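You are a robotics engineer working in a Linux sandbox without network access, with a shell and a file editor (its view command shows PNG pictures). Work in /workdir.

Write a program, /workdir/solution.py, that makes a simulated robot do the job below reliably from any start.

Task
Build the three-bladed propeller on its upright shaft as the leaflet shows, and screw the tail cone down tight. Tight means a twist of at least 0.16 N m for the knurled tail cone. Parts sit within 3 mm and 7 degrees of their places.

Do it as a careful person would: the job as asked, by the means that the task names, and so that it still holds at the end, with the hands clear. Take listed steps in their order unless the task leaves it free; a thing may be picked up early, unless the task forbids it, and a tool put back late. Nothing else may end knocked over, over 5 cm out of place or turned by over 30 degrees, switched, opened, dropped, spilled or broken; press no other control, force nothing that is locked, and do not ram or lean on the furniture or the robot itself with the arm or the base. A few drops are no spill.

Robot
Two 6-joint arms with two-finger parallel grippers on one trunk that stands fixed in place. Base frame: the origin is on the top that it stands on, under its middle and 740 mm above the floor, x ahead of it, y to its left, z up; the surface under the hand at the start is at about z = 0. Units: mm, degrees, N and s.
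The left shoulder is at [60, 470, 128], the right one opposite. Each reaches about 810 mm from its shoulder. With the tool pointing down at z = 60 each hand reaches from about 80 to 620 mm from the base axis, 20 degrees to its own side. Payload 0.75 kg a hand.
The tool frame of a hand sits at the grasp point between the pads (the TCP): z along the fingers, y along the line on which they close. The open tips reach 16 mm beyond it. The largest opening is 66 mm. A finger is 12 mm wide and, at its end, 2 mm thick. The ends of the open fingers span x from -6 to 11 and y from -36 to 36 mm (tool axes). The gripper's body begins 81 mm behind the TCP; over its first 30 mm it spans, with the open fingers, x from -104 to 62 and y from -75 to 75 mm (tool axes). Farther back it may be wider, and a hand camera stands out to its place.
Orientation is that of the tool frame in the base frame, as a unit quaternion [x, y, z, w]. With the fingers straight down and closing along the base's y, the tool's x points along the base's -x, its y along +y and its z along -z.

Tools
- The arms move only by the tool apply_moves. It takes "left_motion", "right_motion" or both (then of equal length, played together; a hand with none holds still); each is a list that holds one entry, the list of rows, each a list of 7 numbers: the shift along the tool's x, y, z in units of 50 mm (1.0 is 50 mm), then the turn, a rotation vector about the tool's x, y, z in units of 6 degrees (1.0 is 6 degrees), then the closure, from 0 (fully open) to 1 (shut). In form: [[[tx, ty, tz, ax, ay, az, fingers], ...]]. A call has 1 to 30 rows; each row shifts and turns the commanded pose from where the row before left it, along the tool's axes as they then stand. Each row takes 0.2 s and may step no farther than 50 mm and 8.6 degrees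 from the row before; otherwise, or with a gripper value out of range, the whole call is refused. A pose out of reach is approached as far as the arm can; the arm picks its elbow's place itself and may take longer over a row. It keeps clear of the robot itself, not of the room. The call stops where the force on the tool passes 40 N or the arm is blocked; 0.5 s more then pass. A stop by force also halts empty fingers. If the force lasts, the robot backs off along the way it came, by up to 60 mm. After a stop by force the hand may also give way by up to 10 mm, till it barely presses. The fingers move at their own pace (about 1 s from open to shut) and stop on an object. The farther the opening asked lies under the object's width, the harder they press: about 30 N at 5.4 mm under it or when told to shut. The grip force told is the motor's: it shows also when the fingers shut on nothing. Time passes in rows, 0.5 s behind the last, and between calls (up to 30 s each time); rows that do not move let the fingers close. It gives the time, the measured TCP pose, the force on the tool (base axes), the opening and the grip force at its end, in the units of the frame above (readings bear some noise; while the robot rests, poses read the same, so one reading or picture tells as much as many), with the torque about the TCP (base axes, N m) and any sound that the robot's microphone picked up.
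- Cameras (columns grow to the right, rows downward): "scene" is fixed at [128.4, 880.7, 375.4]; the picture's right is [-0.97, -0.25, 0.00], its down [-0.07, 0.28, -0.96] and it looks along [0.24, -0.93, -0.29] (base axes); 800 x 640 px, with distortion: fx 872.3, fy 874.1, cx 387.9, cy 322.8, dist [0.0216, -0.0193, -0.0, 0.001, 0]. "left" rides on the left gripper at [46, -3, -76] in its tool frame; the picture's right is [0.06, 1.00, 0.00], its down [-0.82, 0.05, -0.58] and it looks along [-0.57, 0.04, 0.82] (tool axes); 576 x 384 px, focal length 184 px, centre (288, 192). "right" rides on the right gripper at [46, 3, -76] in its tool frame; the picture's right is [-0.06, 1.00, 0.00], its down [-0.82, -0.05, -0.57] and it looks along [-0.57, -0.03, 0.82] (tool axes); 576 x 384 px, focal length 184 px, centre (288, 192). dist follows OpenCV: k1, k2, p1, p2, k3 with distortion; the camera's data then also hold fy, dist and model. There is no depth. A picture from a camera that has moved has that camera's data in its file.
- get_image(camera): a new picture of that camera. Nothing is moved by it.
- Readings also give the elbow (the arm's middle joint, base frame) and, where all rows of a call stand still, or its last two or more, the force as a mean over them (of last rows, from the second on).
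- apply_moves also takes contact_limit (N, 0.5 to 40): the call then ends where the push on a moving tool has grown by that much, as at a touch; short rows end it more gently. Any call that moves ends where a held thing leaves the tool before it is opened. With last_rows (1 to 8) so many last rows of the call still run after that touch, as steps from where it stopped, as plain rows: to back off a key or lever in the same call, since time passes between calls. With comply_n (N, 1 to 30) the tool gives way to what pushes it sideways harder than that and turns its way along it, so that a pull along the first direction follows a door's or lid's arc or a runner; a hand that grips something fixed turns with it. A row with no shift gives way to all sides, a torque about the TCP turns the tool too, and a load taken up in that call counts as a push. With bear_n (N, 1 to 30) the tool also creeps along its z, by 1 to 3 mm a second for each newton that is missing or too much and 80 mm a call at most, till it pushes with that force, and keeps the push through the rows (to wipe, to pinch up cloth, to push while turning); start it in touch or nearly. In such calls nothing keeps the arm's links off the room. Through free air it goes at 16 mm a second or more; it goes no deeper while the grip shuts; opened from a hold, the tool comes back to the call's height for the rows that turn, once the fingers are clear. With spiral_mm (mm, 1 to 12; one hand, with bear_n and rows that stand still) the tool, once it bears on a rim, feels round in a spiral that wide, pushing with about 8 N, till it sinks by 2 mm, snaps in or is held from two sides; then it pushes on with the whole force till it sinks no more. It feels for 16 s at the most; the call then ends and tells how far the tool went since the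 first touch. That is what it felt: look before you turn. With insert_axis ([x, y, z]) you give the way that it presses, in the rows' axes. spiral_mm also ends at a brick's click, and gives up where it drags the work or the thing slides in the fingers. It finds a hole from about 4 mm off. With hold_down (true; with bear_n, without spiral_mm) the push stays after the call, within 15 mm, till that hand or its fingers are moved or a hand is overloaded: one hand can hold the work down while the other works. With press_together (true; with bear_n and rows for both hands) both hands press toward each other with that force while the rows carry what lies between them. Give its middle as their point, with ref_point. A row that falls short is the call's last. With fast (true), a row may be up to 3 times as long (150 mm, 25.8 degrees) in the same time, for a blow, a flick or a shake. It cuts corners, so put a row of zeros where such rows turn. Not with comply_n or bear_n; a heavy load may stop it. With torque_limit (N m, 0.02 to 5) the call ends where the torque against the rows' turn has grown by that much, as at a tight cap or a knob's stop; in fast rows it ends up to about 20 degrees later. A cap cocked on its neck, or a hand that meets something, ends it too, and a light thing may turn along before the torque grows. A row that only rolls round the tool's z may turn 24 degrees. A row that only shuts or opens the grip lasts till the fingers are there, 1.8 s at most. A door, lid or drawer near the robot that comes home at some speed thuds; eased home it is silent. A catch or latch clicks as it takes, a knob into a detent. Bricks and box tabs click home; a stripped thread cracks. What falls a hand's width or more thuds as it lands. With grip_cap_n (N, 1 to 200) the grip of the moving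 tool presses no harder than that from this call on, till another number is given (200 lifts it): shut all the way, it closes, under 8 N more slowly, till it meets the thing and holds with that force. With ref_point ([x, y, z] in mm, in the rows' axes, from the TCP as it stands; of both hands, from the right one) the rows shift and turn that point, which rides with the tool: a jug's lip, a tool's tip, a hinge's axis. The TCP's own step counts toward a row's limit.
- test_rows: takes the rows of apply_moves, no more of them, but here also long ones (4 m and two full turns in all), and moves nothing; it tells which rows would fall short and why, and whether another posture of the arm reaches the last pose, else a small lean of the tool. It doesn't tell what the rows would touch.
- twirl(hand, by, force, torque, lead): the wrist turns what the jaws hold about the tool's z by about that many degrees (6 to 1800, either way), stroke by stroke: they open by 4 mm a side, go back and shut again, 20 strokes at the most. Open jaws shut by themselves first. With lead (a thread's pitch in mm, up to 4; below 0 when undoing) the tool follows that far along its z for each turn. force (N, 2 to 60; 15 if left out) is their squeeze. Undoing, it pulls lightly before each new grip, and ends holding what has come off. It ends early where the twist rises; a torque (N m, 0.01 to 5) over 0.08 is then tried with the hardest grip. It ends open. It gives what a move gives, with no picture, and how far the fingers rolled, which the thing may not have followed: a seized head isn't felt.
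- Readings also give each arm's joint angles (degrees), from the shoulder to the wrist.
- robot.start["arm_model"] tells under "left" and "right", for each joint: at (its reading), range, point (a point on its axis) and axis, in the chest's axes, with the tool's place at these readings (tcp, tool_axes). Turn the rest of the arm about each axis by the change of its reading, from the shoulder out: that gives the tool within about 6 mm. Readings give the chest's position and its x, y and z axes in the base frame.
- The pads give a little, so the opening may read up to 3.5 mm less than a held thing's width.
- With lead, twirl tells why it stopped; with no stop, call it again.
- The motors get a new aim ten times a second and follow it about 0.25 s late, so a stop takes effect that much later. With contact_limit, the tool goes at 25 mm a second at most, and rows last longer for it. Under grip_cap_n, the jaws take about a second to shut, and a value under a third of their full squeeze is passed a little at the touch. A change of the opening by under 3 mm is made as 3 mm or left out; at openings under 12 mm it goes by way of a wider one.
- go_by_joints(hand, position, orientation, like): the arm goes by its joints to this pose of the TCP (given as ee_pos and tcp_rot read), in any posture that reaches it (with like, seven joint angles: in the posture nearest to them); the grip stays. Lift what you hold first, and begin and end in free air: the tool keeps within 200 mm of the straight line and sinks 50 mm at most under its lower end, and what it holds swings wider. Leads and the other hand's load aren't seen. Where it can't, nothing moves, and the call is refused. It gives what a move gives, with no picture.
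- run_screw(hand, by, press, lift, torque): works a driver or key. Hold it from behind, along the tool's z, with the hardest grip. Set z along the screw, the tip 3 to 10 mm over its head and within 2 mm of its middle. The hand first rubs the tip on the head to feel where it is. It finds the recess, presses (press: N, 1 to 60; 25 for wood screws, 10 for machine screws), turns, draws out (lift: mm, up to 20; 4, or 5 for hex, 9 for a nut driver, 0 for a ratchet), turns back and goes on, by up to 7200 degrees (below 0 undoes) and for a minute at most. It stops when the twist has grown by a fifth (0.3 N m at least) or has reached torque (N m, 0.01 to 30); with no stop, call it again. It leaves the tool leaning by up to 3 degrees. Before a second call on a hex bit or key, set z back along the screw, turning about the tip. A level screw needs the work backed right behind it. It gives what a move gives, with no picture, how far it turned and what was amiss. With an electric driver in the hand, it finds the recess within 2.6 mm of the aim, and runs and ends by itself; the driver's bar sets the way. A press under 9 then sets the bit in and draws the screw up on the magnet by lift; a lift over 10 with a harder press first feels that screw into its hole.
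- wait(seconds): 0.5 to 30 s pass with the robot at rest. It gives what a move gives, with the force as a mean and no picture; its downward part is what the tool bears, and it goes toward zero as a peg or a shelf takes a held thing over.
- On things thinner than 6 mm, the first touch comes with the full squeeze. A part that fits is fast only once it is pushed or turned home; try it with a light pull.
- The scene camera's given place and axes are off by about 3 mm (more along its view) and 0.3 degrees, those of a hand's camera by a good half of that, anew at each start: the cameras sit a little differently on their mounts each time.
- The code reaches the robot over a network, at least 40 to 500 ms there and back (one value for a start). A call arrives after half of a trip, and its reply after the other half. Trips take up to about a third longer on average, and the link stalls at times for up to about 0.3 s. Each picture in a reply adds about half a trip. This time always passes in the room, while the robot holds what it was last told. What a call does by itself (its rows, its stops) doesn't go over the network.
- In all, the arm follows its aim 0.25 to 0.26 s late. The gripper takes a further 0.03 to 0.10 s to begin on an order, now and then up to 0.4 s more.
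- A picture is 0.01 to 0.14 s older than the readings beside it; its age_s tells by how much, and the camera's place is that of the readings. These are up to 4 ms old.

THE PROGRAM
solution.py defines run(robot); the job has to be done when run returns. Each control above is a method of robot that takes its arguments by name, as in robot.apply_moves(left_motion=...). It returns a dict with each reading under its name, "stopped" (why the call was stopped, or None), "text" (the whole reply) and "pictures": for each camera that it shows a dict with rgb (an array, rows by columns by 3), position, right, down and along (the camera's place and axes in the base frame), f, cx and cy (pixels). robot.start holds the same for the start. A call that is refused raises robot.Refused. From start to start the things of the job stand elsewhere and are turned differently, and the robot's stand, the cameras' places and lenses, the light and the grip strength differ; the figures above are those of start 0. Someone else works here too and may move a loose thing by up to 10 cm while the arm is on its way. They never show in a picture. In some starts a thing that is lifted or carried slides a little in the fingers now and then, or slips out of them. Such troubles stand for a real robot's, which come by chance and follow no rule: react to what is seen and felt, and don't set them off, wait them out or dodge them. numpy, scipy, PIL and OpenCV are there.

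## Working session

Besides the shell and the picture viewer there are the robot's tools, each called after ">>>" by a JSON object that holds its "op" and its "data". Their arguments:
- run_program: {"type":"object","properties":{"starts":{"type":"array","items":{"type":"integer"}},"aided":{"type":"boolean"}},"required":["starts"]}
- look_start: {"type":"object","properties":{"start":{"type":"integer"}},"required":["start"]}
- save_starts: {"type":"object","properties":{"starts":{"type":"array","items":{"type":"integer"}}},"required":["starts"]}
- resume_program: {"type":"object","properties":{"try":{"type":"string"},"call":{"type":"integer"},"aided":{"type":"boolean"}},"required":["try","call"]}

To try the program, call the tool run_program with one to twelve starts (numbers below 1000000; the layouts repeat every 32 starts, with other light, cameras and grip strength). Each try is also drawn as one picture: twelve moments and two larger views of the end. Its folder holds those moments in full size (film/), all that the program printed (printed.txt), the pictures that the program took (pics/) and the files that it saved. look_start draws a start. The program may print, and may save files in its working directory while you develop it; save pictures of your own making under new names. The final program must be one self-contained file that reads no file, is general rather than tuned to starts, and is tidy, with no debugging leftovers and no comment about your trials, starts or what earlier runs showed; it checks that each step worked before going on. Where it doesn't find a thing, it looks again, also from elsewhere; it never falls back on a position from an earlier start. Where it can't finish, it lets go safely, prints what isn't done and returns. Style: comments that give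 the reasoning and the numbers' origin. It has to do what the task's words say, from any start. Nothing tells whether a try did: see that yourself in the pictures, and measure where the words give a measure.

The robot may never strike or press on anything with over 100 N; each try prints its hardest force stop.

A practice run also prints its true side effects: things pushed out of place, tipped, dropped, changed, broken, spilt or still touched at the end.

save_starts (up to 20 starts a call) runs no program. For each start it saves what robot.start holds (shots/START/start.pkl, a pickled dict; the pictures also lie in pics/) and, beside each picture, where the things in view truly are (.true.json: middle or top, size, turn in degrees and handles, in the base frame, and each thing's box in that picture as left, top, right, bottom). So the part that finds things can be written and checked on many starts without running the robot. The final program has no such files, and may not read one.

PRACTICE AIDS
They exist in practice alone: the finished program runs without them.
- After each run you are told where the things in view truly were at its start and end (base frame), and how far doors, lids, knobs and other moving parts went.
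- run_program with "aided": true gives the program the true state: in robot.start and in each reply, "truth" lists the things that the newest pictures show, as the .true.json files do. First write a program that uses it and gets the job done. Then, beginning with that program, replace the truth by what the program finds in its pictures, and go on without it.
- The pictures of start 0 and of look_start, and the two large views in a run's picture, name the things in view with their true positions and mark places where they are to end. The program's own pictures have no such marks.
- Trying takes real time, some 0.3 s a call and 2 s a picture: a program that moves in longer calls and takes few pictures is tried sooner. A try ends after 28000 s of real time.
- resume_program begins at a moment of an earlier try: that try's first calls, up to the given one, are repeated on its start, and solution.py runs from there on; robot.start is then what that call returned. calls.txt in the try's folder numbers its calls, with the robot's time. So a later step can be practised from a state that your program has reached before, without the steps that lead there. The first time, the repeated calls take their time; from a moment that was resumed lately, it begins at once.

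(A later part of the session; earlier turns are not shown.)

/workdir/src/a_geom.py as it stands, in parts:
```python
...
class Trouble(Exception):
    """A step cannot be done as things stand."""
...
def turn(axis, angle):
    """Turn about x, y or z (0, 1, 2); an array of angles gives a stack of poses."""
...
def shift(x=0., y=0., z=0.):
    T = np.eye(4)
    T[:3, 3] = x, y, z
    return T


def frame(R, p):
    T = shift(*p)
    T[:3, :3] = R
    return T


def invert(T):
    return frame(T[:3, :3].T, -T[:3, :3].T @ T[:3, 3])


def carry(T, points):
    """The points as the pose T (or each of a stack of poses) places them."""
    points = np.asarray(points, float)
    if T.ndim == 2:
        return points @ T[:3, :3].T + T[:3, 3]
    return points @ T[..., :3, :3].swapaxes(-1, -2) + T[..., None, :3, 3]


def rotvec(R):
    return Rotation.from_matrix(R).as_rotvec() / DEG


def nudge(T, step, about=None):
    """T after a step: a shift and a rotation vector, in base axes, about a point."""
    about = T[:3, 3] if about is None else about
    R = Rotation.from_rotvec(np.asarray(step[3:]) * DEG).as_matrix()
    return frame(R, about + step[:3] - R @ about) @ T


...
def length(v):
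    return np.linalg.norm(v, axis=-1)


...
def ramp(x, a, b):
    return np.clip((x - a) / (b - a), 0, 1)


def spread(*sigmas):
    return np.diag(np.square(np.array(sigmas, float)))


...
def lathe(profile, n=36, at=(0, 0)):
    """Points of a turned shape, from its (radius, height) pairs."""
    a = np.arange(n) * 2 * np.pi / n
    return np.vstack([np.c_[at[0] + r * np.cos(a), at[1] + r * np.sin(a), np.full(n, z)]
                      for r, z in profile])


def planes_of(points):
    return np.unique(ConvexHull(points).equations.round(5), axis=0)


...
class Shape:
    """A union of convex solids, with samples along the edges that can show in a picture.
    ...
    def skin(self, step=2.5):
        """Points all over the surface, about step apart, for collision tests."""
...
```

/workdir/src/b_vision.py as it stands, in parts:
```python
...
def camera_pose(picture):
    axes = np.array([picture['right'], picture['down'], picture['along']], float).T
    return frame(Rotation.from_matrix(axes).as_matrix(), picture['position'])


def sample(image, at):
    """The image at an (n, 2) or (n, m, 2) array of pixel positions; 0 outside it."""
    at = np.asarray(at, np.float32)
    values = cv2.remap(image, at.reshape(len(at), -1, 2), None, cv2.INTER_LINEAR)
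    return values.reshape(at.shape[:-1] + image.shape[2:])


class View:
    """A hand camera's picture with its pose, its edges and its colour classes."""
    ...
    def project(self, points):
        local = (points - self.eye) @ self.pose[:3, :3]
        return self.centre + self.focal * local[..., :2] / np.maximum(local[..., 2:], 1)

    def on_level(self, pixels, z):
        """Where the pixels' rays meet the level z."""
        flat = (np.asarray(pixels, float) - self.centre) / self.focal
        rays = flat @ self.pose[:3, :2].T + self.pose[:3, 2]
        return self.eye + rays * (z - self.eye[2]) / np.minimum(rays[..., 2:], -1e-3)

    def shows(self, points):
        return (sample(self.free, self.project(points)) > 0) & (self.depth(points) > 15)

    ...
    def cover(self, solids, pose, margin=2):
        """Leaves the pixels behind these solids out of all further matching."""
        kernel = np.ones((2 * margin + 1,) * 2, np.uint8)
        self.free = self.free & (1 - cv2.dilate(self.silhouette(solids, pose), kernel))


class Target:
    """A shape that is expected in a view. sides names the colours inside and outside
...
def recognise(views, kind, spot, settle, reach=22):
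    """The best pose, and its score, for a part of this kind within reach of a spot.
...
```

```bash
cd /workdir/src; cat > c_arm.py <<'E'
# ---------------------------------------------------------------------------- the arms

# Link lengths and limits follow robot.start['arm_model']. The six joints are waist,
# shoulder, elbow, forearm roll, wrist pitch and wrist roll.
SHOULDERS = {'left': (60, 470, 128), 'right': (60, -470, 128)}
UPPER_ARM, FOREARM, HAND = (59.54, 0, 300.03), 300, 199.75
JOINT_AXES = (2, 1, 1, 2, 1, 2)
LEVERS = ((0, 0, 0), UPPER_ARM, (0, 0, FOREARM), (0, 0, 0), (0, 0, 0), (0, 0, HAND))
DOWN = turn(1, 180)  # fingers down, closing along y
# Friction keeps a moving joint this far behind its aim. The shoulder, which bears the
# most, lags three times as much when it lifts (negative way) as when it lowers.
LAG_FORWARD = np.array([.12, .45, .35, .2, .3, .2])
LAG_BACKWARD = np.array([.12, 1.5, .35, .2, .3, .2])
WIDEST = 33  # half the largest opening
TIP, TIP_MIDDLE = 16, 3.5  # the fingertips' z, and the x of their middle


def links(side, joints):
    """The frame of each joint and, last, of the tool."""
    frames, T = [], shift(*SHOULDERS[side])
    for axis, angle, lever in zip(JOINT_AXES, joints, LEVERS):
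        frames.append(T @ turn(axis, angle))
        T = frames[-1] @ shift(*lever)
    return np.array([*frames, T])


def tool_pose(side, joints):
    return links(side, joints)[-1]


def joints_for(side, T):
    """Elbow-up joint angles for a tool pose or a stack of them; NaN if out of reach."""
    x, y, z = np.moveaxis(T[..., :3, 3] - HAND * T[..., :3, 2] - SHOULDERS[side], -1, 0)
    upper, kink = np.hypot(*UPPER_ARM[::2]), np.arctan2(*UPPER_ARM[::2])
    waist, radius = np.arctan2(y, x) / DEG, np.hypot(x, y)
    cosine = (radius ** 2 + z ** 2 - upper ** 2 - FOREARM ** 2) / (2 * upper * FOREARM)
    bend = np.arccos(np.where(abs(cosine) <= 1, cosine, np.nan))
    lean = np.arctan2(radius, z) - np.arctan2(FOREARM * np.sin(bend),
                                              upper + FOREARM * np.cos(bend))
    W = turn(1, -(lean + bend) / DEG) @ turn(2, -waist) @ T
    return np.stack([waist * DEG, lean - kink, bend + kink,
                     np.arctan2(W[..., 1, 2], W[..., 0, 2]),
                     np.arccos(np.clip(W[..., 2, 2], -1, 1)),
                     np.arctan2(W[..., 2, 1], -W[..., 2, 0])], -1) / DEG


def joint_motions(side, joints, point=(0, 0, 0)):
    """The step of a tool point for a degree of each joint (columns), and the torque
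    (N m) that the arm's weight puts on each joint, with guessed masses."""
    frames = links(side, joints)
    pivots = frames[:6, :3, 3]
    axes = np.array([frames[i, :3, axis] for i, axis in enumerate(JOINT_AXES)])
    motions = np.c_[np.cross(axes, carry(frames[-1], point) - pivots) * DEG, axes].T
    torques = np.zeros(6)
    for newtons, centre, last in ((8, pivots[1:3].mean(0), 1), (9, pivots[2:4].mean(0), 2),
                                  (10, carry(frames[-1], (-15, 0, -120)), 5)):
        moments = np.cross(centre - pivots, (0, 0, -newtons / 1000))
        torques[:last + 1] += (moments * axes).sum(1)[:last + 1]
    return motions, torques


def finger_solids(half):
    """The tapering end and the broad base of the finger on the +y side."""
    return [np.vstack([box((-1.5, 8.45), (half, half + 1.6), (TIP,)),
                       box((-18, 18), (half + 4.6, half + 21.6), (-30,))]),
            np.vstack([box((-20, 20), (half + 3.5, half + 23), (-30,)),
                       box((-29, 32), (half + 4, half + 27), (-48, -62))])]


def both(solids):
    return [solid * (1, side, 1) for solid in solids for side in (1, -1)]


# Rail, hand camera, the housing opposite it and the wrist, each 4 mm larger than life.
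BODY = [box((-29, 29), (-79, 79), (-109, -77)), box((0, 68), (-22, 22), (-109, -68)),
        box((-126, 0), (-30, 30), (-154, -94)), box((-49, 49), (-49, 49), (-240, -109))]


class Drift:
    """Learns how far an arm's true pose lies from the one it reads.

    A Gaussian process over the joints: a shift of the base, an offset and a sag under
    weight in each joint, and a small smooth rest. The spreads are those met in pictures.
    """
    PARAMETERS = spread(6, 6, 1.5, 1, 1, 1, 2, 1, 2.5, .01, .15, .2, .5, .4, .3)
    REST = spread(.7, .7, .7, .2, .2, .2)
    PLAY = spread(.3, .3, .3, .1, .1, .1)
    SCALE = np.array([20, 20, 20, 25, 25, 70])

    def __init__(self, side):
        self.side = side
        self.joints, self.features = np.zeros((0, 6)), np.zeros((0, 15))
        self.errors, self.noise, self.inverse = np.zeros(0), np.zeros((0, 0)), np.zeros((0, 0))

    def _features(self, joints):
        motions, torques = joint_motions(self.side, joints)
        return np.c_[np.eye(6, 3), motions, motions * torques]

    def _kernel(self, joints, features):
        near = np.exp(-length((joints[:, None] - self.joints) / self.SCALE) ** 2 / 2)
        return features @ self.PARAMETERS @ self.features.T + np.kron(near, self.REST)

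    def predict(self, joints):
        """The step from the read pose to the true one, and its covariance."""
        features = self._features(joints)
        kernel = self._kernel(joints[None], features)
        gain = kernel @ self.inverse
        prior = features @ self.PARAMETERS @ features.T + self.REST + self.PLAY
        return gain @ self.errors, prior - gain @ kernel.T

    def learn(self, joints, error, covariance):
        self.joints = np.vstack([self.joints, joints])
        self.features = np.vstack([self.features, self._features(joints)])
        self.errors = np.r_[self.errors, error]
        self.noise = np.pad(self.noise, (0, 6))
        self.noise[-6:, -6:] = covariance + self.PLAY
        self.inverse = np.linalg.inv(self._kernel(self.joints, self.features) + self.noise)


class Arm:
    """One arm with its gripper and camera. Poses given to it are true ones."""

    def __init__(self, robot, side):
        self.robot, self.side = robot, side
        self.note(robot.start)
        self.aim = self.read  # rows count from the last commanded pose
        self.closure = 0.
        self.given_mount = invert(self.read) @ camera_pose(robot.start['pictures'][side])
        self.mount, self.gain = self.given_mount, np.ones(3)
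        self.drift = Drift(side)
        self.play = np.zeros(6)  # what the last picture showed beyond the drift

    def note(self, reply):
        self.read = frame(Rotation.from_quat(reply[self.side + '_tcp_rot']).as_matrix(),
                          reply[self.side + '_ee_pos'])
        self.half = reply[self.side + '_grip_width'] / 2

    @property
    def joints(self):
        return joints_for(self.side, self.read)

    @property
    def pose(self):
        return nudge(self.read, self.drift.predict(self.joints)[0] + self.play)

    def joints_at(self, pose):
        """The joint readings at which the tool truly has this pose."""
        joints = joints_for(self.side, pose)
        for _ in range(2):
            if not np.isnan(joints).any():
                error = self.drift.predict(joints)[0] + self.play
                joints = joints_for(self.side, nudge(pose, -error))
        if np.isnan(joints).any():
            raise Trouble('a pose is out of reach')
        return joints

    def send(self, aims, **options):
        """Plays the aims as rows; returns why the robot stopped, if it did."""
        rows = []
        for aim in aims:
            start, step = self.aim, gap(self.aim, aim)
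            count = int(max(length(step[:3]) / 48, length(step[3:]) / 8.4)) + 1
            for i in range(1, count + 1):
                row = invert(self.aim) @ nudge(start, step * i / count)
                self.aim = nudge(start, step * i / count)
                rows.append([float(v) for v in
                             (*row[:3, 3] / 50, *rotvec(row[:3, :3]) / 6, self.closure)])
        for first in range(0, len(rows), 30):
            reply = self.robot.apply_moves(
                **{self.side + '_motion': [rows[first:first + 30]]}, **options)
            self.note(reply)
            if reply['stopped']:
                self.aim = self.read
                return reply['stopped']
        return None

    def drive(self, path, dwell=2):
        """Follows joint angles, aiming ahead by the lag; at rest it aims at the end,
        toward which the joints go on creeping."""
        path = np.array(path)
        way = np.clip(np.diff(np.vstack([self.joints, path]), axis=0) / .1, -1, 1)
        ahead = path + way * np.where(way > 0, LAG_FORWARD, LAG_BACKWARD)
        aims = [*ahead, *[ahead[-1]] * dwell, path[-1]]
        return self.send([tool_pose(self.side, joints) for joints in aims])

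    def line(self, goal, pace=12):
        """Goes straight to a pose, at pace mm a row."""
        start = self.pose
        step = gap(start, goal)
        count = int(max(length(step[:3]) / pace, length(step[3:]) / 5)) + 1
        return self.drive([self.joints_at(nudge(start, step * i / count))
                           for i in range(1, count + 1)])

    def settle(self, goal, point=(0, 0, TIP), across=.5, height=1., rounds=10):
        """Works a tool point onto its place. The big joints slip in steps of 2 mm or so,
        so the light wrist, which turns a third of a degree for a mm, takes up the rest."""
        tolerance = np.array([across, across, height, .8, .8, .6])
        for _ in range(rounds):
            miss = gap(self.pose, goal, point) / tolerance
            if max(length(miss[:2]), abs(miss[2]), length(miss[3:5]), abs(miss[5])) < 1:
                return True
            motions = joint_motions(self.side, self.joints, point)[0] / tolerance[:, None]
            effort = np.diag([6., 4, 4, .3, .3, .1])
            change = np.linalg.solve(motions.T @ motions + effort ** 2, motions.T @ miss)
            if self.drive([self.joints + change], dwell=3):
                return False
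        return False

    def grip(self, half):
        """Sets half the opening; 0 shuts with the full squeeze."""
        self.closure = float(np.clip(1 - half / WIDEST, 0, 1))
        return self.send([self.aim] * 3)

    def picture(self):
        """A new picture; it also tells where the joints have crept to meanwhile."""
        picture = self.robot.get_image(camera=self.side)['pictures'][self.side]
        self.read = camera_pose(picture) @ invert(self.given_mount)
        return picture

    def calibrate(self, pictures):
        """Finds the camera's true place, which is up to 2 mm off, from the open fingers,
        and a first colour balance from their nearly neutral black."""
        corners = np.concatenate([p['rgb'][335:380, columns].reshape(-1, 3) for p in pictures
                                  for columns in (slice(10, 60), slice(-60, -10))])
        black = np.median(corners, 0) + 1.
        self.gain = black[1] / black * np.exp([.02, 0, -.08])
        fingers = Shape(both(finger_solids(self.half)[:1]), step=1,
                        keep=lambda p: p[:, 2] > -24)
        targets = [Target(View(p, self.given_mount, self.gain), fingers, np.eye(4),
                          ('black', 'not black')) for p in pictures]
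        about = self.given_mount[:3, 3]
        step, _, _ = fit(targets, about, spread(2, 2, 2, .11, .11, .11),
                         (5, 4, 2.5, 1.5, 1, .7, .7))
        self.mount = invert(nudge(np.eye(4), step, about)) @ self.given_mount

    def view(self, picture):
        """The picture at the pose that the drift predicts, with the fingers masked."""
        read = camera_pose(picture) @ invert(self.given_mount)
        joints = joints_for(self.side, read)
        error, covariance = self.drift.predict(joints)
        view = View(picture, nudge(read, error) @ self.mount, self.gain)
        view.read, view.joints, view.covariance = read, joints, covariance
        view.cover(both(finger_solids(self.half)), nudge(read, error))
        return view

    def locate(self, view, landmarks):
        """Corrects the view's pose by the landmarks in it, and learns from that."""
        error, covariance = self.drift.predict(view.joints)
        tool = nudge(view.read, error)
        view.pose = tool @ self.mount
        doubt = np.sqrt(np.trace(covariance[:3, :3])) + 3 * np.sqrt(np.trace(covariance[3:, 3:]))
        blurs = [b for b in (12, 9, 6, 4) if b < doubt] + [2.5, 1.5, 1, .7]
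        step = np.zeros(6)
        if len(blurs) > 4:  # only the big two-coloured outlines are safe from far off
            step = fit(landmarks[:2], tool[:3, 3], covariance, blurs[:-2])[0]
        prior = covariance + spread(.4, .4, .4, .1, .1, .1)
        rough = nudge(np.eye(4), step, tool[:3, 3])
        moved = [Target(view, t.shape, rough @ t.pose, t.sides,
                        [(shape, rough @ pose) for shape, pose in t.blockers])
                 for t in landmarks]
        step, share, information = fit(moved, tool[:3, 3], prior, blurs[-4:])
        self.play = np.zeros(6)
        if share < .4:
            return False
        true = invert(nudge(rough, step, tool[:3, 3])) @ tool
        view.pose = true @ self.mount
        noise = np.linalg.inv(information + spread(*[1 / 30] * 3, *[1 / 10] * 3))
        self.drift.learn(view.joints, gap(view.read, true), noise)
        self.play = gap(view.read, true) - self.drift.predict(view.joints)[0]
        return True


E
cat > d_bench.py <<'E'
# ---------------------------------------------------------------------- the work place

class Part:
    def __init__(self, kind, pose, score=0.):
        self.kind, self.pose, self.score = kind, pose, score
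        self.fitted = False  # on the shaft
        self.in_hand = None  # its pose in the tool's axes while it is held

    @property
    def shape(self):
        return SHAPES[self.kind]

    @property
    def middle(self):
        return carry(self.pose, self.shape.middle)


def rim(xs, ys, heights):
    corners = box(xs, ys, (0,))[[0, 1, 3, 2]]
    line = np.vstack([np.linspace(a, b, int(length(b - a) / 4))
                      for a, b in zip(corners, np.roll(corners, 1, 0))])
    return np.vstack([line + (0, 0, z) for z in heights])


FIXTURE_POINTS = np.vstack([rim(BOARD_X, BOARD_Y, (BOARD_TOP,)),
                            rim(*[(-BLOCK_HALF, BLOCK_HALF)] * 2, (BLOCK_TOP, 25)),
                            STEELWORK.skin(), STANDS.skin(3)])
# The foot of the trunk and the pedestals of the arms, as the scene camera shows them.
ROBOT_POINTS = np.vstack([
    lathe([(60, 10), (60, 30), (60, 50), (50, 70), (45, 90), (40, 110), (30, 140)], 40),
    *(lathe([(105, 10), (105, 25), (70, 45), (70, 70), (70, 100), (70, 130), (70, 170)],
            40, at[:2]) for at in SHOULDERS.values())])
HAND_PLANES = np.array([planes_of(solid) for solid in (*finger_solids(0), *BODY)])
SILL = 585  # the window sill on the right reaches to this far from the board's middle


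class Bench:
    """What is known of the table: the board, the leaflet and the parts."""

    def __init__(self):
        # Until they are seen: where they would be most in the way.
        self.board = shift(300, 80)
        self.leaflet = np.array([0, 460.])  # its foot is at x = slope * y + offset
        self.parts = []

    def ground(self, points, inset=0, stands=False):
        """The height of what is fixed under each point."""
        x, y = np.moveaxis(points[..., :2] - self.board[:2, 3], -1, 0)
        tops = [(BOARD_TOP, np.maximum(abs(x - np.mean(BOARD_X)) - np.ptp(BOARD_X) / 2,
                                       abs(y) - BOARD_Y[1])),
                (BLOCK_TOP, np.maximum(abs(x), abs(y)) - BLOCK_HALF)]
        if stands:
            tops += [(24, np.maximum(abs(x - px) - 11, abs(y - py) - 9)) for px, py in PEGS]
            tops += [(18, np.hypot(x - RING[0], y - RING[1]) - 18),
                     (20, np.hypot(x - WASHER_POST[0], y - WASHER_POST[1]) - 8)]
        return np.max([top * (outside < -inset) for top, outside in tops], 0)

    def before_leaflet(self, points):
        """The distance of each point in front of the leaflet's face."""
        x, y, z = np.moveaxis(points, -1, 0)
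        return (np.polyval(self.leaflet, y) + z * LEAFLET_RUN / LEAFLET_TOP - x) * .89

    def let_down(self, kind, pose):
        """The pose lowered or raised till the part touches what is under it."""
        points = carry(pose, SKINS[kind][::3])
        return shift(z=(self.ground(points, 1.5, True) - points[:, 2]).max()) @ pose

    def obstacles(self, but=None):
        """Points on everything that stands up from the flat tops."""
        return np.vstack([carry(self.board, FIXTURE_POINTS), ROBOT_POINTS,
                          *(carry(p.pose, SKINS[p.kind]) for p in self.parts
                            if p is not but and p.in_hand is None)])

    def headroom(self, poses, half):
        """The hand's clearance from the flat tops and the leaflet. A fingertip that
        grazes a top does no harm on an arm this soft, so that counts 3 mm more."""
        corners = carry(poses, np.vstack([*both(finger_solids(half)), *BODY]))
        return np.minimum(corners[..., 2] - self.ground(corners) + 3,
                          self.before_leaflet(corners) - 2).min(-1)

    @staticmethod
    def elbowroom(pose, half, points):
        """The hand's clearance from these points, up to 30 mm."""
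        local = carry(invert(pose), points)
        local[:, 1] = abs(local[:, 1])
        local = local[(local[:, 2] < 46) & (local[:, 1] < 110) & (abs(local[:, 0] + 30) < 130)]
        planes = HAND_PLANES.copy()
        planes[:2, :, 3] -= planes[:2, :, 1] * half
        return (planes[..., :3] @ local.T + planes[..., 3:]).max(1).min(initial=30)

    def strain(self, side, joints):
        """A cost that grows toward the ends of the joints' ranges; infinite beyond them."""
        waist, shoulder, elbow, twist, pitch, roll = np.moveaxis(joints, -1, 0)
        # A nearly straight elbow loses its hold on the reach, a straight wrist on the roll.
        cost = (ramp(elbow, 45, 24) ** 2 * 6 + ramp(pitch, 108, 122) ** 2 * 4
                + ramp(pitch, 35, 15) ** 2 * 4 + ramp(abs(roll), 150, 169) ** 2 * 4
                + (twist / 70) ** 2)
        valid = ((24 < elbow) & (elbow < 165) & (15 < pitch) & (pitch < 122)
                 & (abs(roll) < 169) & (abs(twist) < 110) & (shoulder < 65))
        if side == 'right':  # leaning back swings the upper arm's top out toward the sill
            lean = UPPER_ARM[2] * np.sin(shoulder * DEG) - 25
            corner = SHOULDERS[side][1] + lean * np.sin(waist * DEG) - 40 * np.cos(waist * DEG)
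            valid &= corner > self.board[1, 3] - SILL
        return np.where(valid, cost, np.inf)

    def landmarks(self, view):
        """The fixed shapes to be sought in a view; the two plainest come first."""
        block = [(BLOCK, self.board)]
        return [Target(view, BOARD, self.board, ('wood', 'green'), block),
                Target(view, BLOCK, self.board, ('blue', 'not blue'), [(STEELWORK, self.board)]),
                Target(view, STEELWORK, self.board, ('not blue', 'blue')),
                Target(view, STANDS, self.board, None, block),
                Target(view, BOARD_RIM, self.board, None, block)]

    def find_board(self, views):
        """Places the board by the block, the one blue square of its size on the table."""
        grid = np.stack(np.mgrid[60:560:4, -400:400:4, BLOCK_TOP:BLOCK_TOP + 1], -1)[:, :, 0]
        blue = cv2.blur(mosaic(views, 'blue', grid), (28, 28))
        if blue.max() < .5:
            raise Trouble('the blue block is not in view')
        self.board = shift(*grid[blue > blue.max() - .02].mean(0)[:2])

    def find_leaflet(self, views):
        """Fits a line to the foot of the leaflet, where white paper begins."""
        x, y = self.board[:2, 3]
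        grid = np.stack(np.mgrid[x + 155:x + 300:2, y - 280:y + 340:10, 0:1], -1)[:, :, 0]
        paper = cv2.blur(mosaic(views, 'steel', grid), (1, 7)) > .5
        foot = grid[paper.argmax(0), np.arange(paper.shape[1])][paper.sum(0) > 12]
        if len(foot) > 10:
            slopes = np.tan(np.arange(-12, 12.1, .5) * DEG)
            offsets = foot[:, 0] - np.outer(slopes, foot[:, 1])
            middles = np.median(offsets, 1)
            best = np.minimum(abs(offsets - middles[:, None]), 5).sum(1).argmin()
            self.leaflet = np.array([slopes[best], middles[best] - 1])

    def cover_leaflet(self, view):
        """Masks the leaflet, whose drawings have the parts' colours."""
        pixels = np.stack(np.meshgrid(*map(np.arange, view.free.shape[::-1])), -1)
        view.free &= self.before_leaflet(view.on_level(pixels, 0)) > 0


def mosaic(views, colour, grid):
    """A colour's share at each point of a level grid, as a mean over the views."""
    total, weight = 0, 1e-6
    for view in views:
        pixels, depth = view.project(grid), view.depth(grid)
        share = sample(view.free, pixels) * (depth > 50) * (300 / length(grid - view.eye)) ** 4
        total, weight = total + share * sample(view.colour(colour), pixels), weight + share
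    return np.float32(total / weight)


E
cat > e_job.py <<'E'
# ----------------------------------------------------------------------------- the job

# Tool places (x, distance from the middle line, pitch) from which the camera covers the
# table in three strips; it sees little more than 30 degrees fore and aft.
SURVEY = ((420, 270, -10), (420, 80, -10), (330, 70, 0), (250, 60, 20), (290, 220, 28),
          (360, 270, 5))
SURVEY_HEIGHT = 200
PARKED = (444, 402, 230)
STOCK = {'bearing': 1, 'washer': 1, 'dowelled half': 1, 'vane': 3, 'toothed half': 1,
         'cone': 1}


class Job:
    def __init__(self, robot):
        self.robot = robot
        self.bench = Bench()
        self.arms = [Arm(robot, side) for side in SHOULDERS]

    # -- moving about

    def travel(self, arm, joints, load=None):
        """Goes to these joint angles by the lowest arc that keeps clear of everything."""
        points = self.bench.obstacles()
        start, best = arm.joints, None
        if load is not None:
            load_planes = planes_of(carry(load.in_hand, box(*zip(load.shape.hull.min(0),
                                                                 load.shape.hull.max(0)))))
        for lift, fold in ((0, 0), (4, 0), (8, 0), (12, 3), (18, 6), (24, 12), (32, 20)):
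            t = np.linspace(0, 1, 21)[:, None]
            arc = np.minimum(1, 5 * np.minimum(t, 1 - t)) * (0, -lift, fold, 0, 0, 0)
            path = start + t * (joints - start) + arc
            poses = np.array([nudge(tool_pose(arm.side, q), arm.drift.predict(q)[0])
                              for q in path])
            room = np.minimum(self.bench.headroom(poses, arm.half),
                              [self.bench.elbowroom(T, arm.half, points) for T in poses])
            if load is not None:
                corners = carry(poses @ load.in_hand, load.shape.hull)
                room = np.minimum.reduce([
                    room, (corners[..., 2] - self.bench.ground(corners)).min(1),
                    self.bench.before_leaflet(corners).min(1),
                    [(carry(invert(T), points) @ load_planes[:, :3].T
                      + load_planes[:, 3]).max(1).min() for T in poses]])
            # The arm sags and lags by over a centimetre on its way, less near the ends.
            away = np.minimum(*(length(poses[:, :3, 3] - poses[end, :3, 3]) for end in (0, -1)))
            spare = (room - np.minimum(20, min(room[0], room[-1], 10) - 1 + away / 4)).min()
            if best is None or spare > best[0]:
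                best = spare, path, poses
            if spare >= 0:
                break
        _, path, poses = best
        steps = np.array([gap(a, b) for a, b in zip(poses, poses[1:])])
        rows = np.r_[0, np.maximum(length(steps[:, :3]) / 30, length(steps[:, 3:]) / 7).cumsum()]
        at = np.linspace(0, rows[-1], int(rows[-1]) + 2)[1:]
        arm.play = np.zeros(6)
        return arm.drive(np.array([np.interp(at, rows, q) for q in path.T]).T)

    def park(self, arm):
        x, y, z = PARKED
        place = shift(x, y * np.sign(SHOULDERS[arm.side][1]), z)
        if length(arm.read[:3, 3] - place[:3, 3]) > 30:
            self.travel(arm, joints_for(arm.side, place @ DOWN))

    # -- seeing

    def sweep(self, arm):
        """Pictures of the arm's half of the table."""
        pictures = []
        for x, y, pitch in SURVEY:
            place = shift(x, y * np.sign(SHOULDERS[arm.side][1]), SURVEY_HEIGHT)
            self.travel(arm, joints_for(arm.side, place @ DOWN @ turn(1, pitch)))
            pictures.append(arm.picture())
        self.park(arm)
        return pictures

    def first_survey(self):
        """Calibrates both cameras and finds the board, the leaflet and the parts."""
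        for arm in self.arms:
            arm.grip(WIDEST)
            self.park(arm)
        pictures = {arm: self.sweep(arm) for arm in self.arms}
        for arm in self.arms:
            arm.calibrate(pictures[arm])
        self.bench.find_board([arm.view(p) for arm in self.arms for p in pictures[arm]])
        views = []
        for arm in self.arms:
            self.balance(arm, pictures[arm])
            own = [arm.view(p) for p in pictures[arm]]
            # The views nearest the block go first, while the drift is still unknown.
            for view in sorted(own, key=lambda v: length(v.eye - self.bench.board[:3, 3])):
                arm.locate(view, self.bench.landmarks(view))
            views += own
        self.bench.find_leaflet(views)
        self.take_stock(views)

    def balance(self, arm, pictures):
        """Sets the camera's colour balance by the board's wood."""
        grid = np.stack(np.mgrid[-80:130:6, -250:250:6, BOARD_TOP:BOARD_TOP + 1], -1)
        points = carry(self.bench.board, grid.reshape(-1, 3))
        wood = []
        for view in map(arm.view, pictures):
            pixels = sample(view.raw, view.project(points))[view.shows(points)]
            wood.append(pixels[pixels.max(1) < 250] + 1.)
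        wood = np.concatenate(wood)
        arm.gain = np.exp((.17, 0, -.3) - np.median(np.log(wood / wood[:, 1:2]), 0))

    def spots(self, views, colour):
        """Places where several square centimetres have a part's colour, largest first."""
        found = []
        for view in views:
            mask = np.uint8(view.colour(colour) > .5) & view.free
            if colour == 'brass':  # sheen would cut a blade in two
                mask = cv2.morphologyEx(mask, cv2.MORPH_CLOSE, np.ones((9, 9), np.uint8))
            mask = cv2.morphologyEx(mask, cv2.MORPH_OPEN, np.ones((4, 4), np.uint8))
            _, _, stats, centres = cv2.connectedComponentsWithStats(mask)
            for pixels, centre in zip(stats[1:, cv2.CC_STAT_AREA], centres[1:]):
                spot = view.on_level(centre, self.bench.ground(view.on_level(centre, 20)) + 12)
                area = pixels * (view.depth(spot) / view.focal) ** 2
                on_block = abs(spot - self.bench.board[:3, 3])[:2].max() < 35
                if (100 < area < 6000 and length(spot - view.eye) < 420 and not on_block
                        and spot[0] > 50 and self.bench.before_leaflet(spot) > 0):
                    found.append((area, spot))
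        spots = []
        for _, spot in sorted(found, key=lambda f: -f[0]):
            if all(length(spot - other) > 25 for other in spots):
                spots.append(spot)
        return spots

    def take_stock(self, views):
        """Tells the loose parts apart and shares the places out among them."""
        for view in views:
            self.bench.cover_leaflet(view)
        guesses = []
        for colour in ('brass', 'red', 'steel'):
            for spot in self.spots(views, colour)[:10]:
                around = spot + box((-25, 0, 25), (-25, 0, 25), (0,))
                near = sorted((v for v in views if v.shows(around).sum() > 3),
                              key=lambda v: length(spot - v.eye) / v.shows(around).mean() ** 2)
                for kind in STOCK:
                    if near and COLOURS[kind] == colour:
                        score, pose = recognise(near[:3], kind, spot, self.bench.let_down)
                        guesses.append(Part(kind, pose, score))
        parts = self.bench.parts
        for guess in sorted(guesses, key=lambda g: -g.score):
            if (sum(p.kind == guess.kind for p in parts) < STOCK[guess.kind]
                    and all(length(p.middle - guess.middle) > 30 for p in parts)):
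                parts.append(guess)
        self.guesses = guesses


def run(robot):
    Job(robot).first_survey()
E
cd /workdir; cat > build.sh <<'E'
#!/bin/bash
# build.sh dev|final
cd /workdir; cat src/*.py > dev/prog.py
if [ "$1" = final ]; then cp dev/prog.py solution.py; else cat > solution.py <<'F'
import sys
sys.path.insert(0,'/workdir/dev')
from harness import run
F
fi
E
chmod +x build.sh; cat > dev/rec.py <<'E'
import pickle,cv2,numpy as np,time
def pack(r):
    r=dict(r)
    if 'pictures' in r: r['pictures']={k:{**p,'rgb':cv2.imencode('.png',p['rgb'])[1]} for k,p in r['pictures'].items()}
    return r
def unpack(r):
    r=dict(r)
    if 'pictures' in r: r['pictures']={k:{**p,'rgb':cv2.imdecode(p['rgb'],1)} for k,p in r['pictures'].items()}
    return r
class Rec:
    def __init__(s,robot):
        s.robot=robot;s.start=robot.start;s.Refused=robot.Refused;s.f=open('rec.pkl','wb');s.n=0;s.last=robot.start;s.wall=0;pickle.dump(('start',{},pack(robot.start)),s.f)
    def __getattr__(s,name):
        def call(**kw):
            t=time.time();r=getattr(s.robot,name)(**kw);s.wall+=time.time()-t;s.n+=1;s.last=r;pickle.dump((name,kw,pack(r)),s.f);s.f.flush();return r
        return call
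def load(run):
    f=open(f'/workdir/runs/{run}/rec.pkl','rb');L=[]
    while True:
        try: L.append(pickle.load(f))
        except EOFError: return L
class End(BaseException): pass
class Replay:
    """feeds recorded replies; moves are matched loosely, pictures in order"""
    class Refused(Exception): pass
    def __init__(s,run,n=0): s.L=load(run);s.start=unpack(s.L[0][2]);s.n=n;s.last=s.start;s.wall=0
    def __getattr__(s,name):
        def call(**kw):
            if s.n+1>=len(s.L): raise End()
            if name=='get_image':
                while s.L[s.n+1][0]!=name:
                    s.n+=1
                    if s.n+1>=len(s.L): raise End()
            elif s.L[s.n+1][0]=='get_image':
                return [r for k,_,r in s.L[:s.n+1] if k!='get_image'][-1]
            s.n+=1;s.last=unpack(s.L[s.n][2]);return s.last
        return call
E
cat > dev/harness.py <<'E'
import sys,os
from rec import *
import prog
def run(robot):
    r=Rec(robot);sys.stdout=open('log.txt','w',buffering=1)
    j=prog.Job(r)
    for arm in j.arms: arm.grip(33);j.park(arm)
    for arm in j.arms: j.sweep(arm)
E
./build.sh dev; cd dev; time python3 -c "
import prog
from prog import *
print({k:(len(s.point),len(SKINS[k]),len(s.hull)) for k,s in SHAPES.items()},len(FIXTURE_POINTS),HAND_PLANES.shape)
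b=Bench()
for s in SHOULDERS:
  for x,y,p in SURVEY:
    T=shift(x,y*np.sign(SHOULDERS[s][1]),200)@DOWN@turn(1,p);q=joints_for(s,T);print(q.round(),b.strain(s,q),abs(tool_pose(s,q)-T).max()<1e-6,b.headroom(T,33))
"
```

```text
Traceback (most recent call last):
  File "<string>", line 2, in <module>
    import prog
  File "/workdir/dev/prog.py", line 831, in <module>
    HAND_PLANES = np.array([planes_of(solid) for solid in (*finger_solids(0), *BODY)])
ValueError: setting an array element with a sequence. The requested array has an inhomogeneous shape after 1 dimensions. The detected shape was (6,) + inhomogeneous part.

real	0m0.895s
user	0m0.888s
sys	0m0.082s
```

```bash
cd /workdir && ls && wc -l src/*.py && cat build.sh && cat dev/harness.py dev/rec.py
```

```text
build.sh
dev
lay.py
pics
runs
shots
solution.py
src
start0
  266 src/a_geom.py
  260 src/b_vision.py
  272 src/c_arm.py
  151 src/d_bench.py
  151 src/e_job.py
 1100 total
#!/bin/bash
# build.sh dev|final
cd /workdir; cat src/*.py > dev/prog.py
if [ "$1" = final ]; then cp dev/prog.py solution.py; else cat > solution.py <<'F'
import sys
sys.path.insert(0,'/workdir/dev')
from harness import run
F
fi
import sys,os
from rec import *
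import prog
def run(robot):
    r=Rec(robot);sys.stdout=open('log.txt','w',buffering=1)
    j=prog.Job(r)
    for arm in j.arms: arm.grip(33);j.park(arm)
    for arm in j.arms: j.sweep(arm)
import pickle,cv2,numpy as np,time
def pack(r):
    r=dict(r)
    if 'pictures' in r: r['pictures']={k:{**p,'rgb':cv2.imencode('.png',p['rgb'])[1]} for k,p in r['pictures'].items()}
    return r
def unpack(r):
    r=dict(r)
    if 'pictures' in r: r['pictures']={k:{**p,'rgb':cv2.imdecode(p['rgb'],1)} for k,p in r['pictures'].items()}
    return r
class Rec:
    def __init__(s,robot):
        s.robot=robot;s.start=robot.start;s.Refused=robot.Refused;s.f=open('rec.pkl','wb');s.n=0;s.last=robot.start;s.wall=0;pickle.dump(('start',{},pack(robot.start)),s.f)
    def __getattr__(s,name):
        def call(**kw):
            t=time.time();r=getattr(s.robot,name)(**kw);s.wall+=time.time()-t;s.n+=1;s.last=r;pickle.dump((name,kw,pack(r)),s.f);s.f.flush();return r
        return call
def load(run):
    f=open(f'/workdir/runs/{run}/rec.pkl','rb');L=[]
    while True:
        try: L.append(pickle.load(f))
        except EOFError: return L
class End(BaseException): pass
class Replay:
    """feeds recorded replies; moves are matched loosely, pictures in order"""
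    class Refused(Exception): pass
    def __init__(s,run,n=0): s.L=load(run);s.start=unpack(s.L[0][2]);s.n=n;s.last=s.start;s.wall=0
    def __getattr__(s,name):
        def call(**kw):
            if s.n+1>=len(s.L): raise End()
            if name=='get_image':
                while s.L[s.n+1][0]!=name:
                    s.n+=1
                    if s.n+1>=len(s.L): raise End()
            elif s.L[s.n+1][0]=='get_image':
                return [r for k,_,r in s.L[:s.n+1] if k!='get_image'][-1]
            s.n+=1;s.last=unpack(s.L[s.n][2]);return s.last
        return call
```

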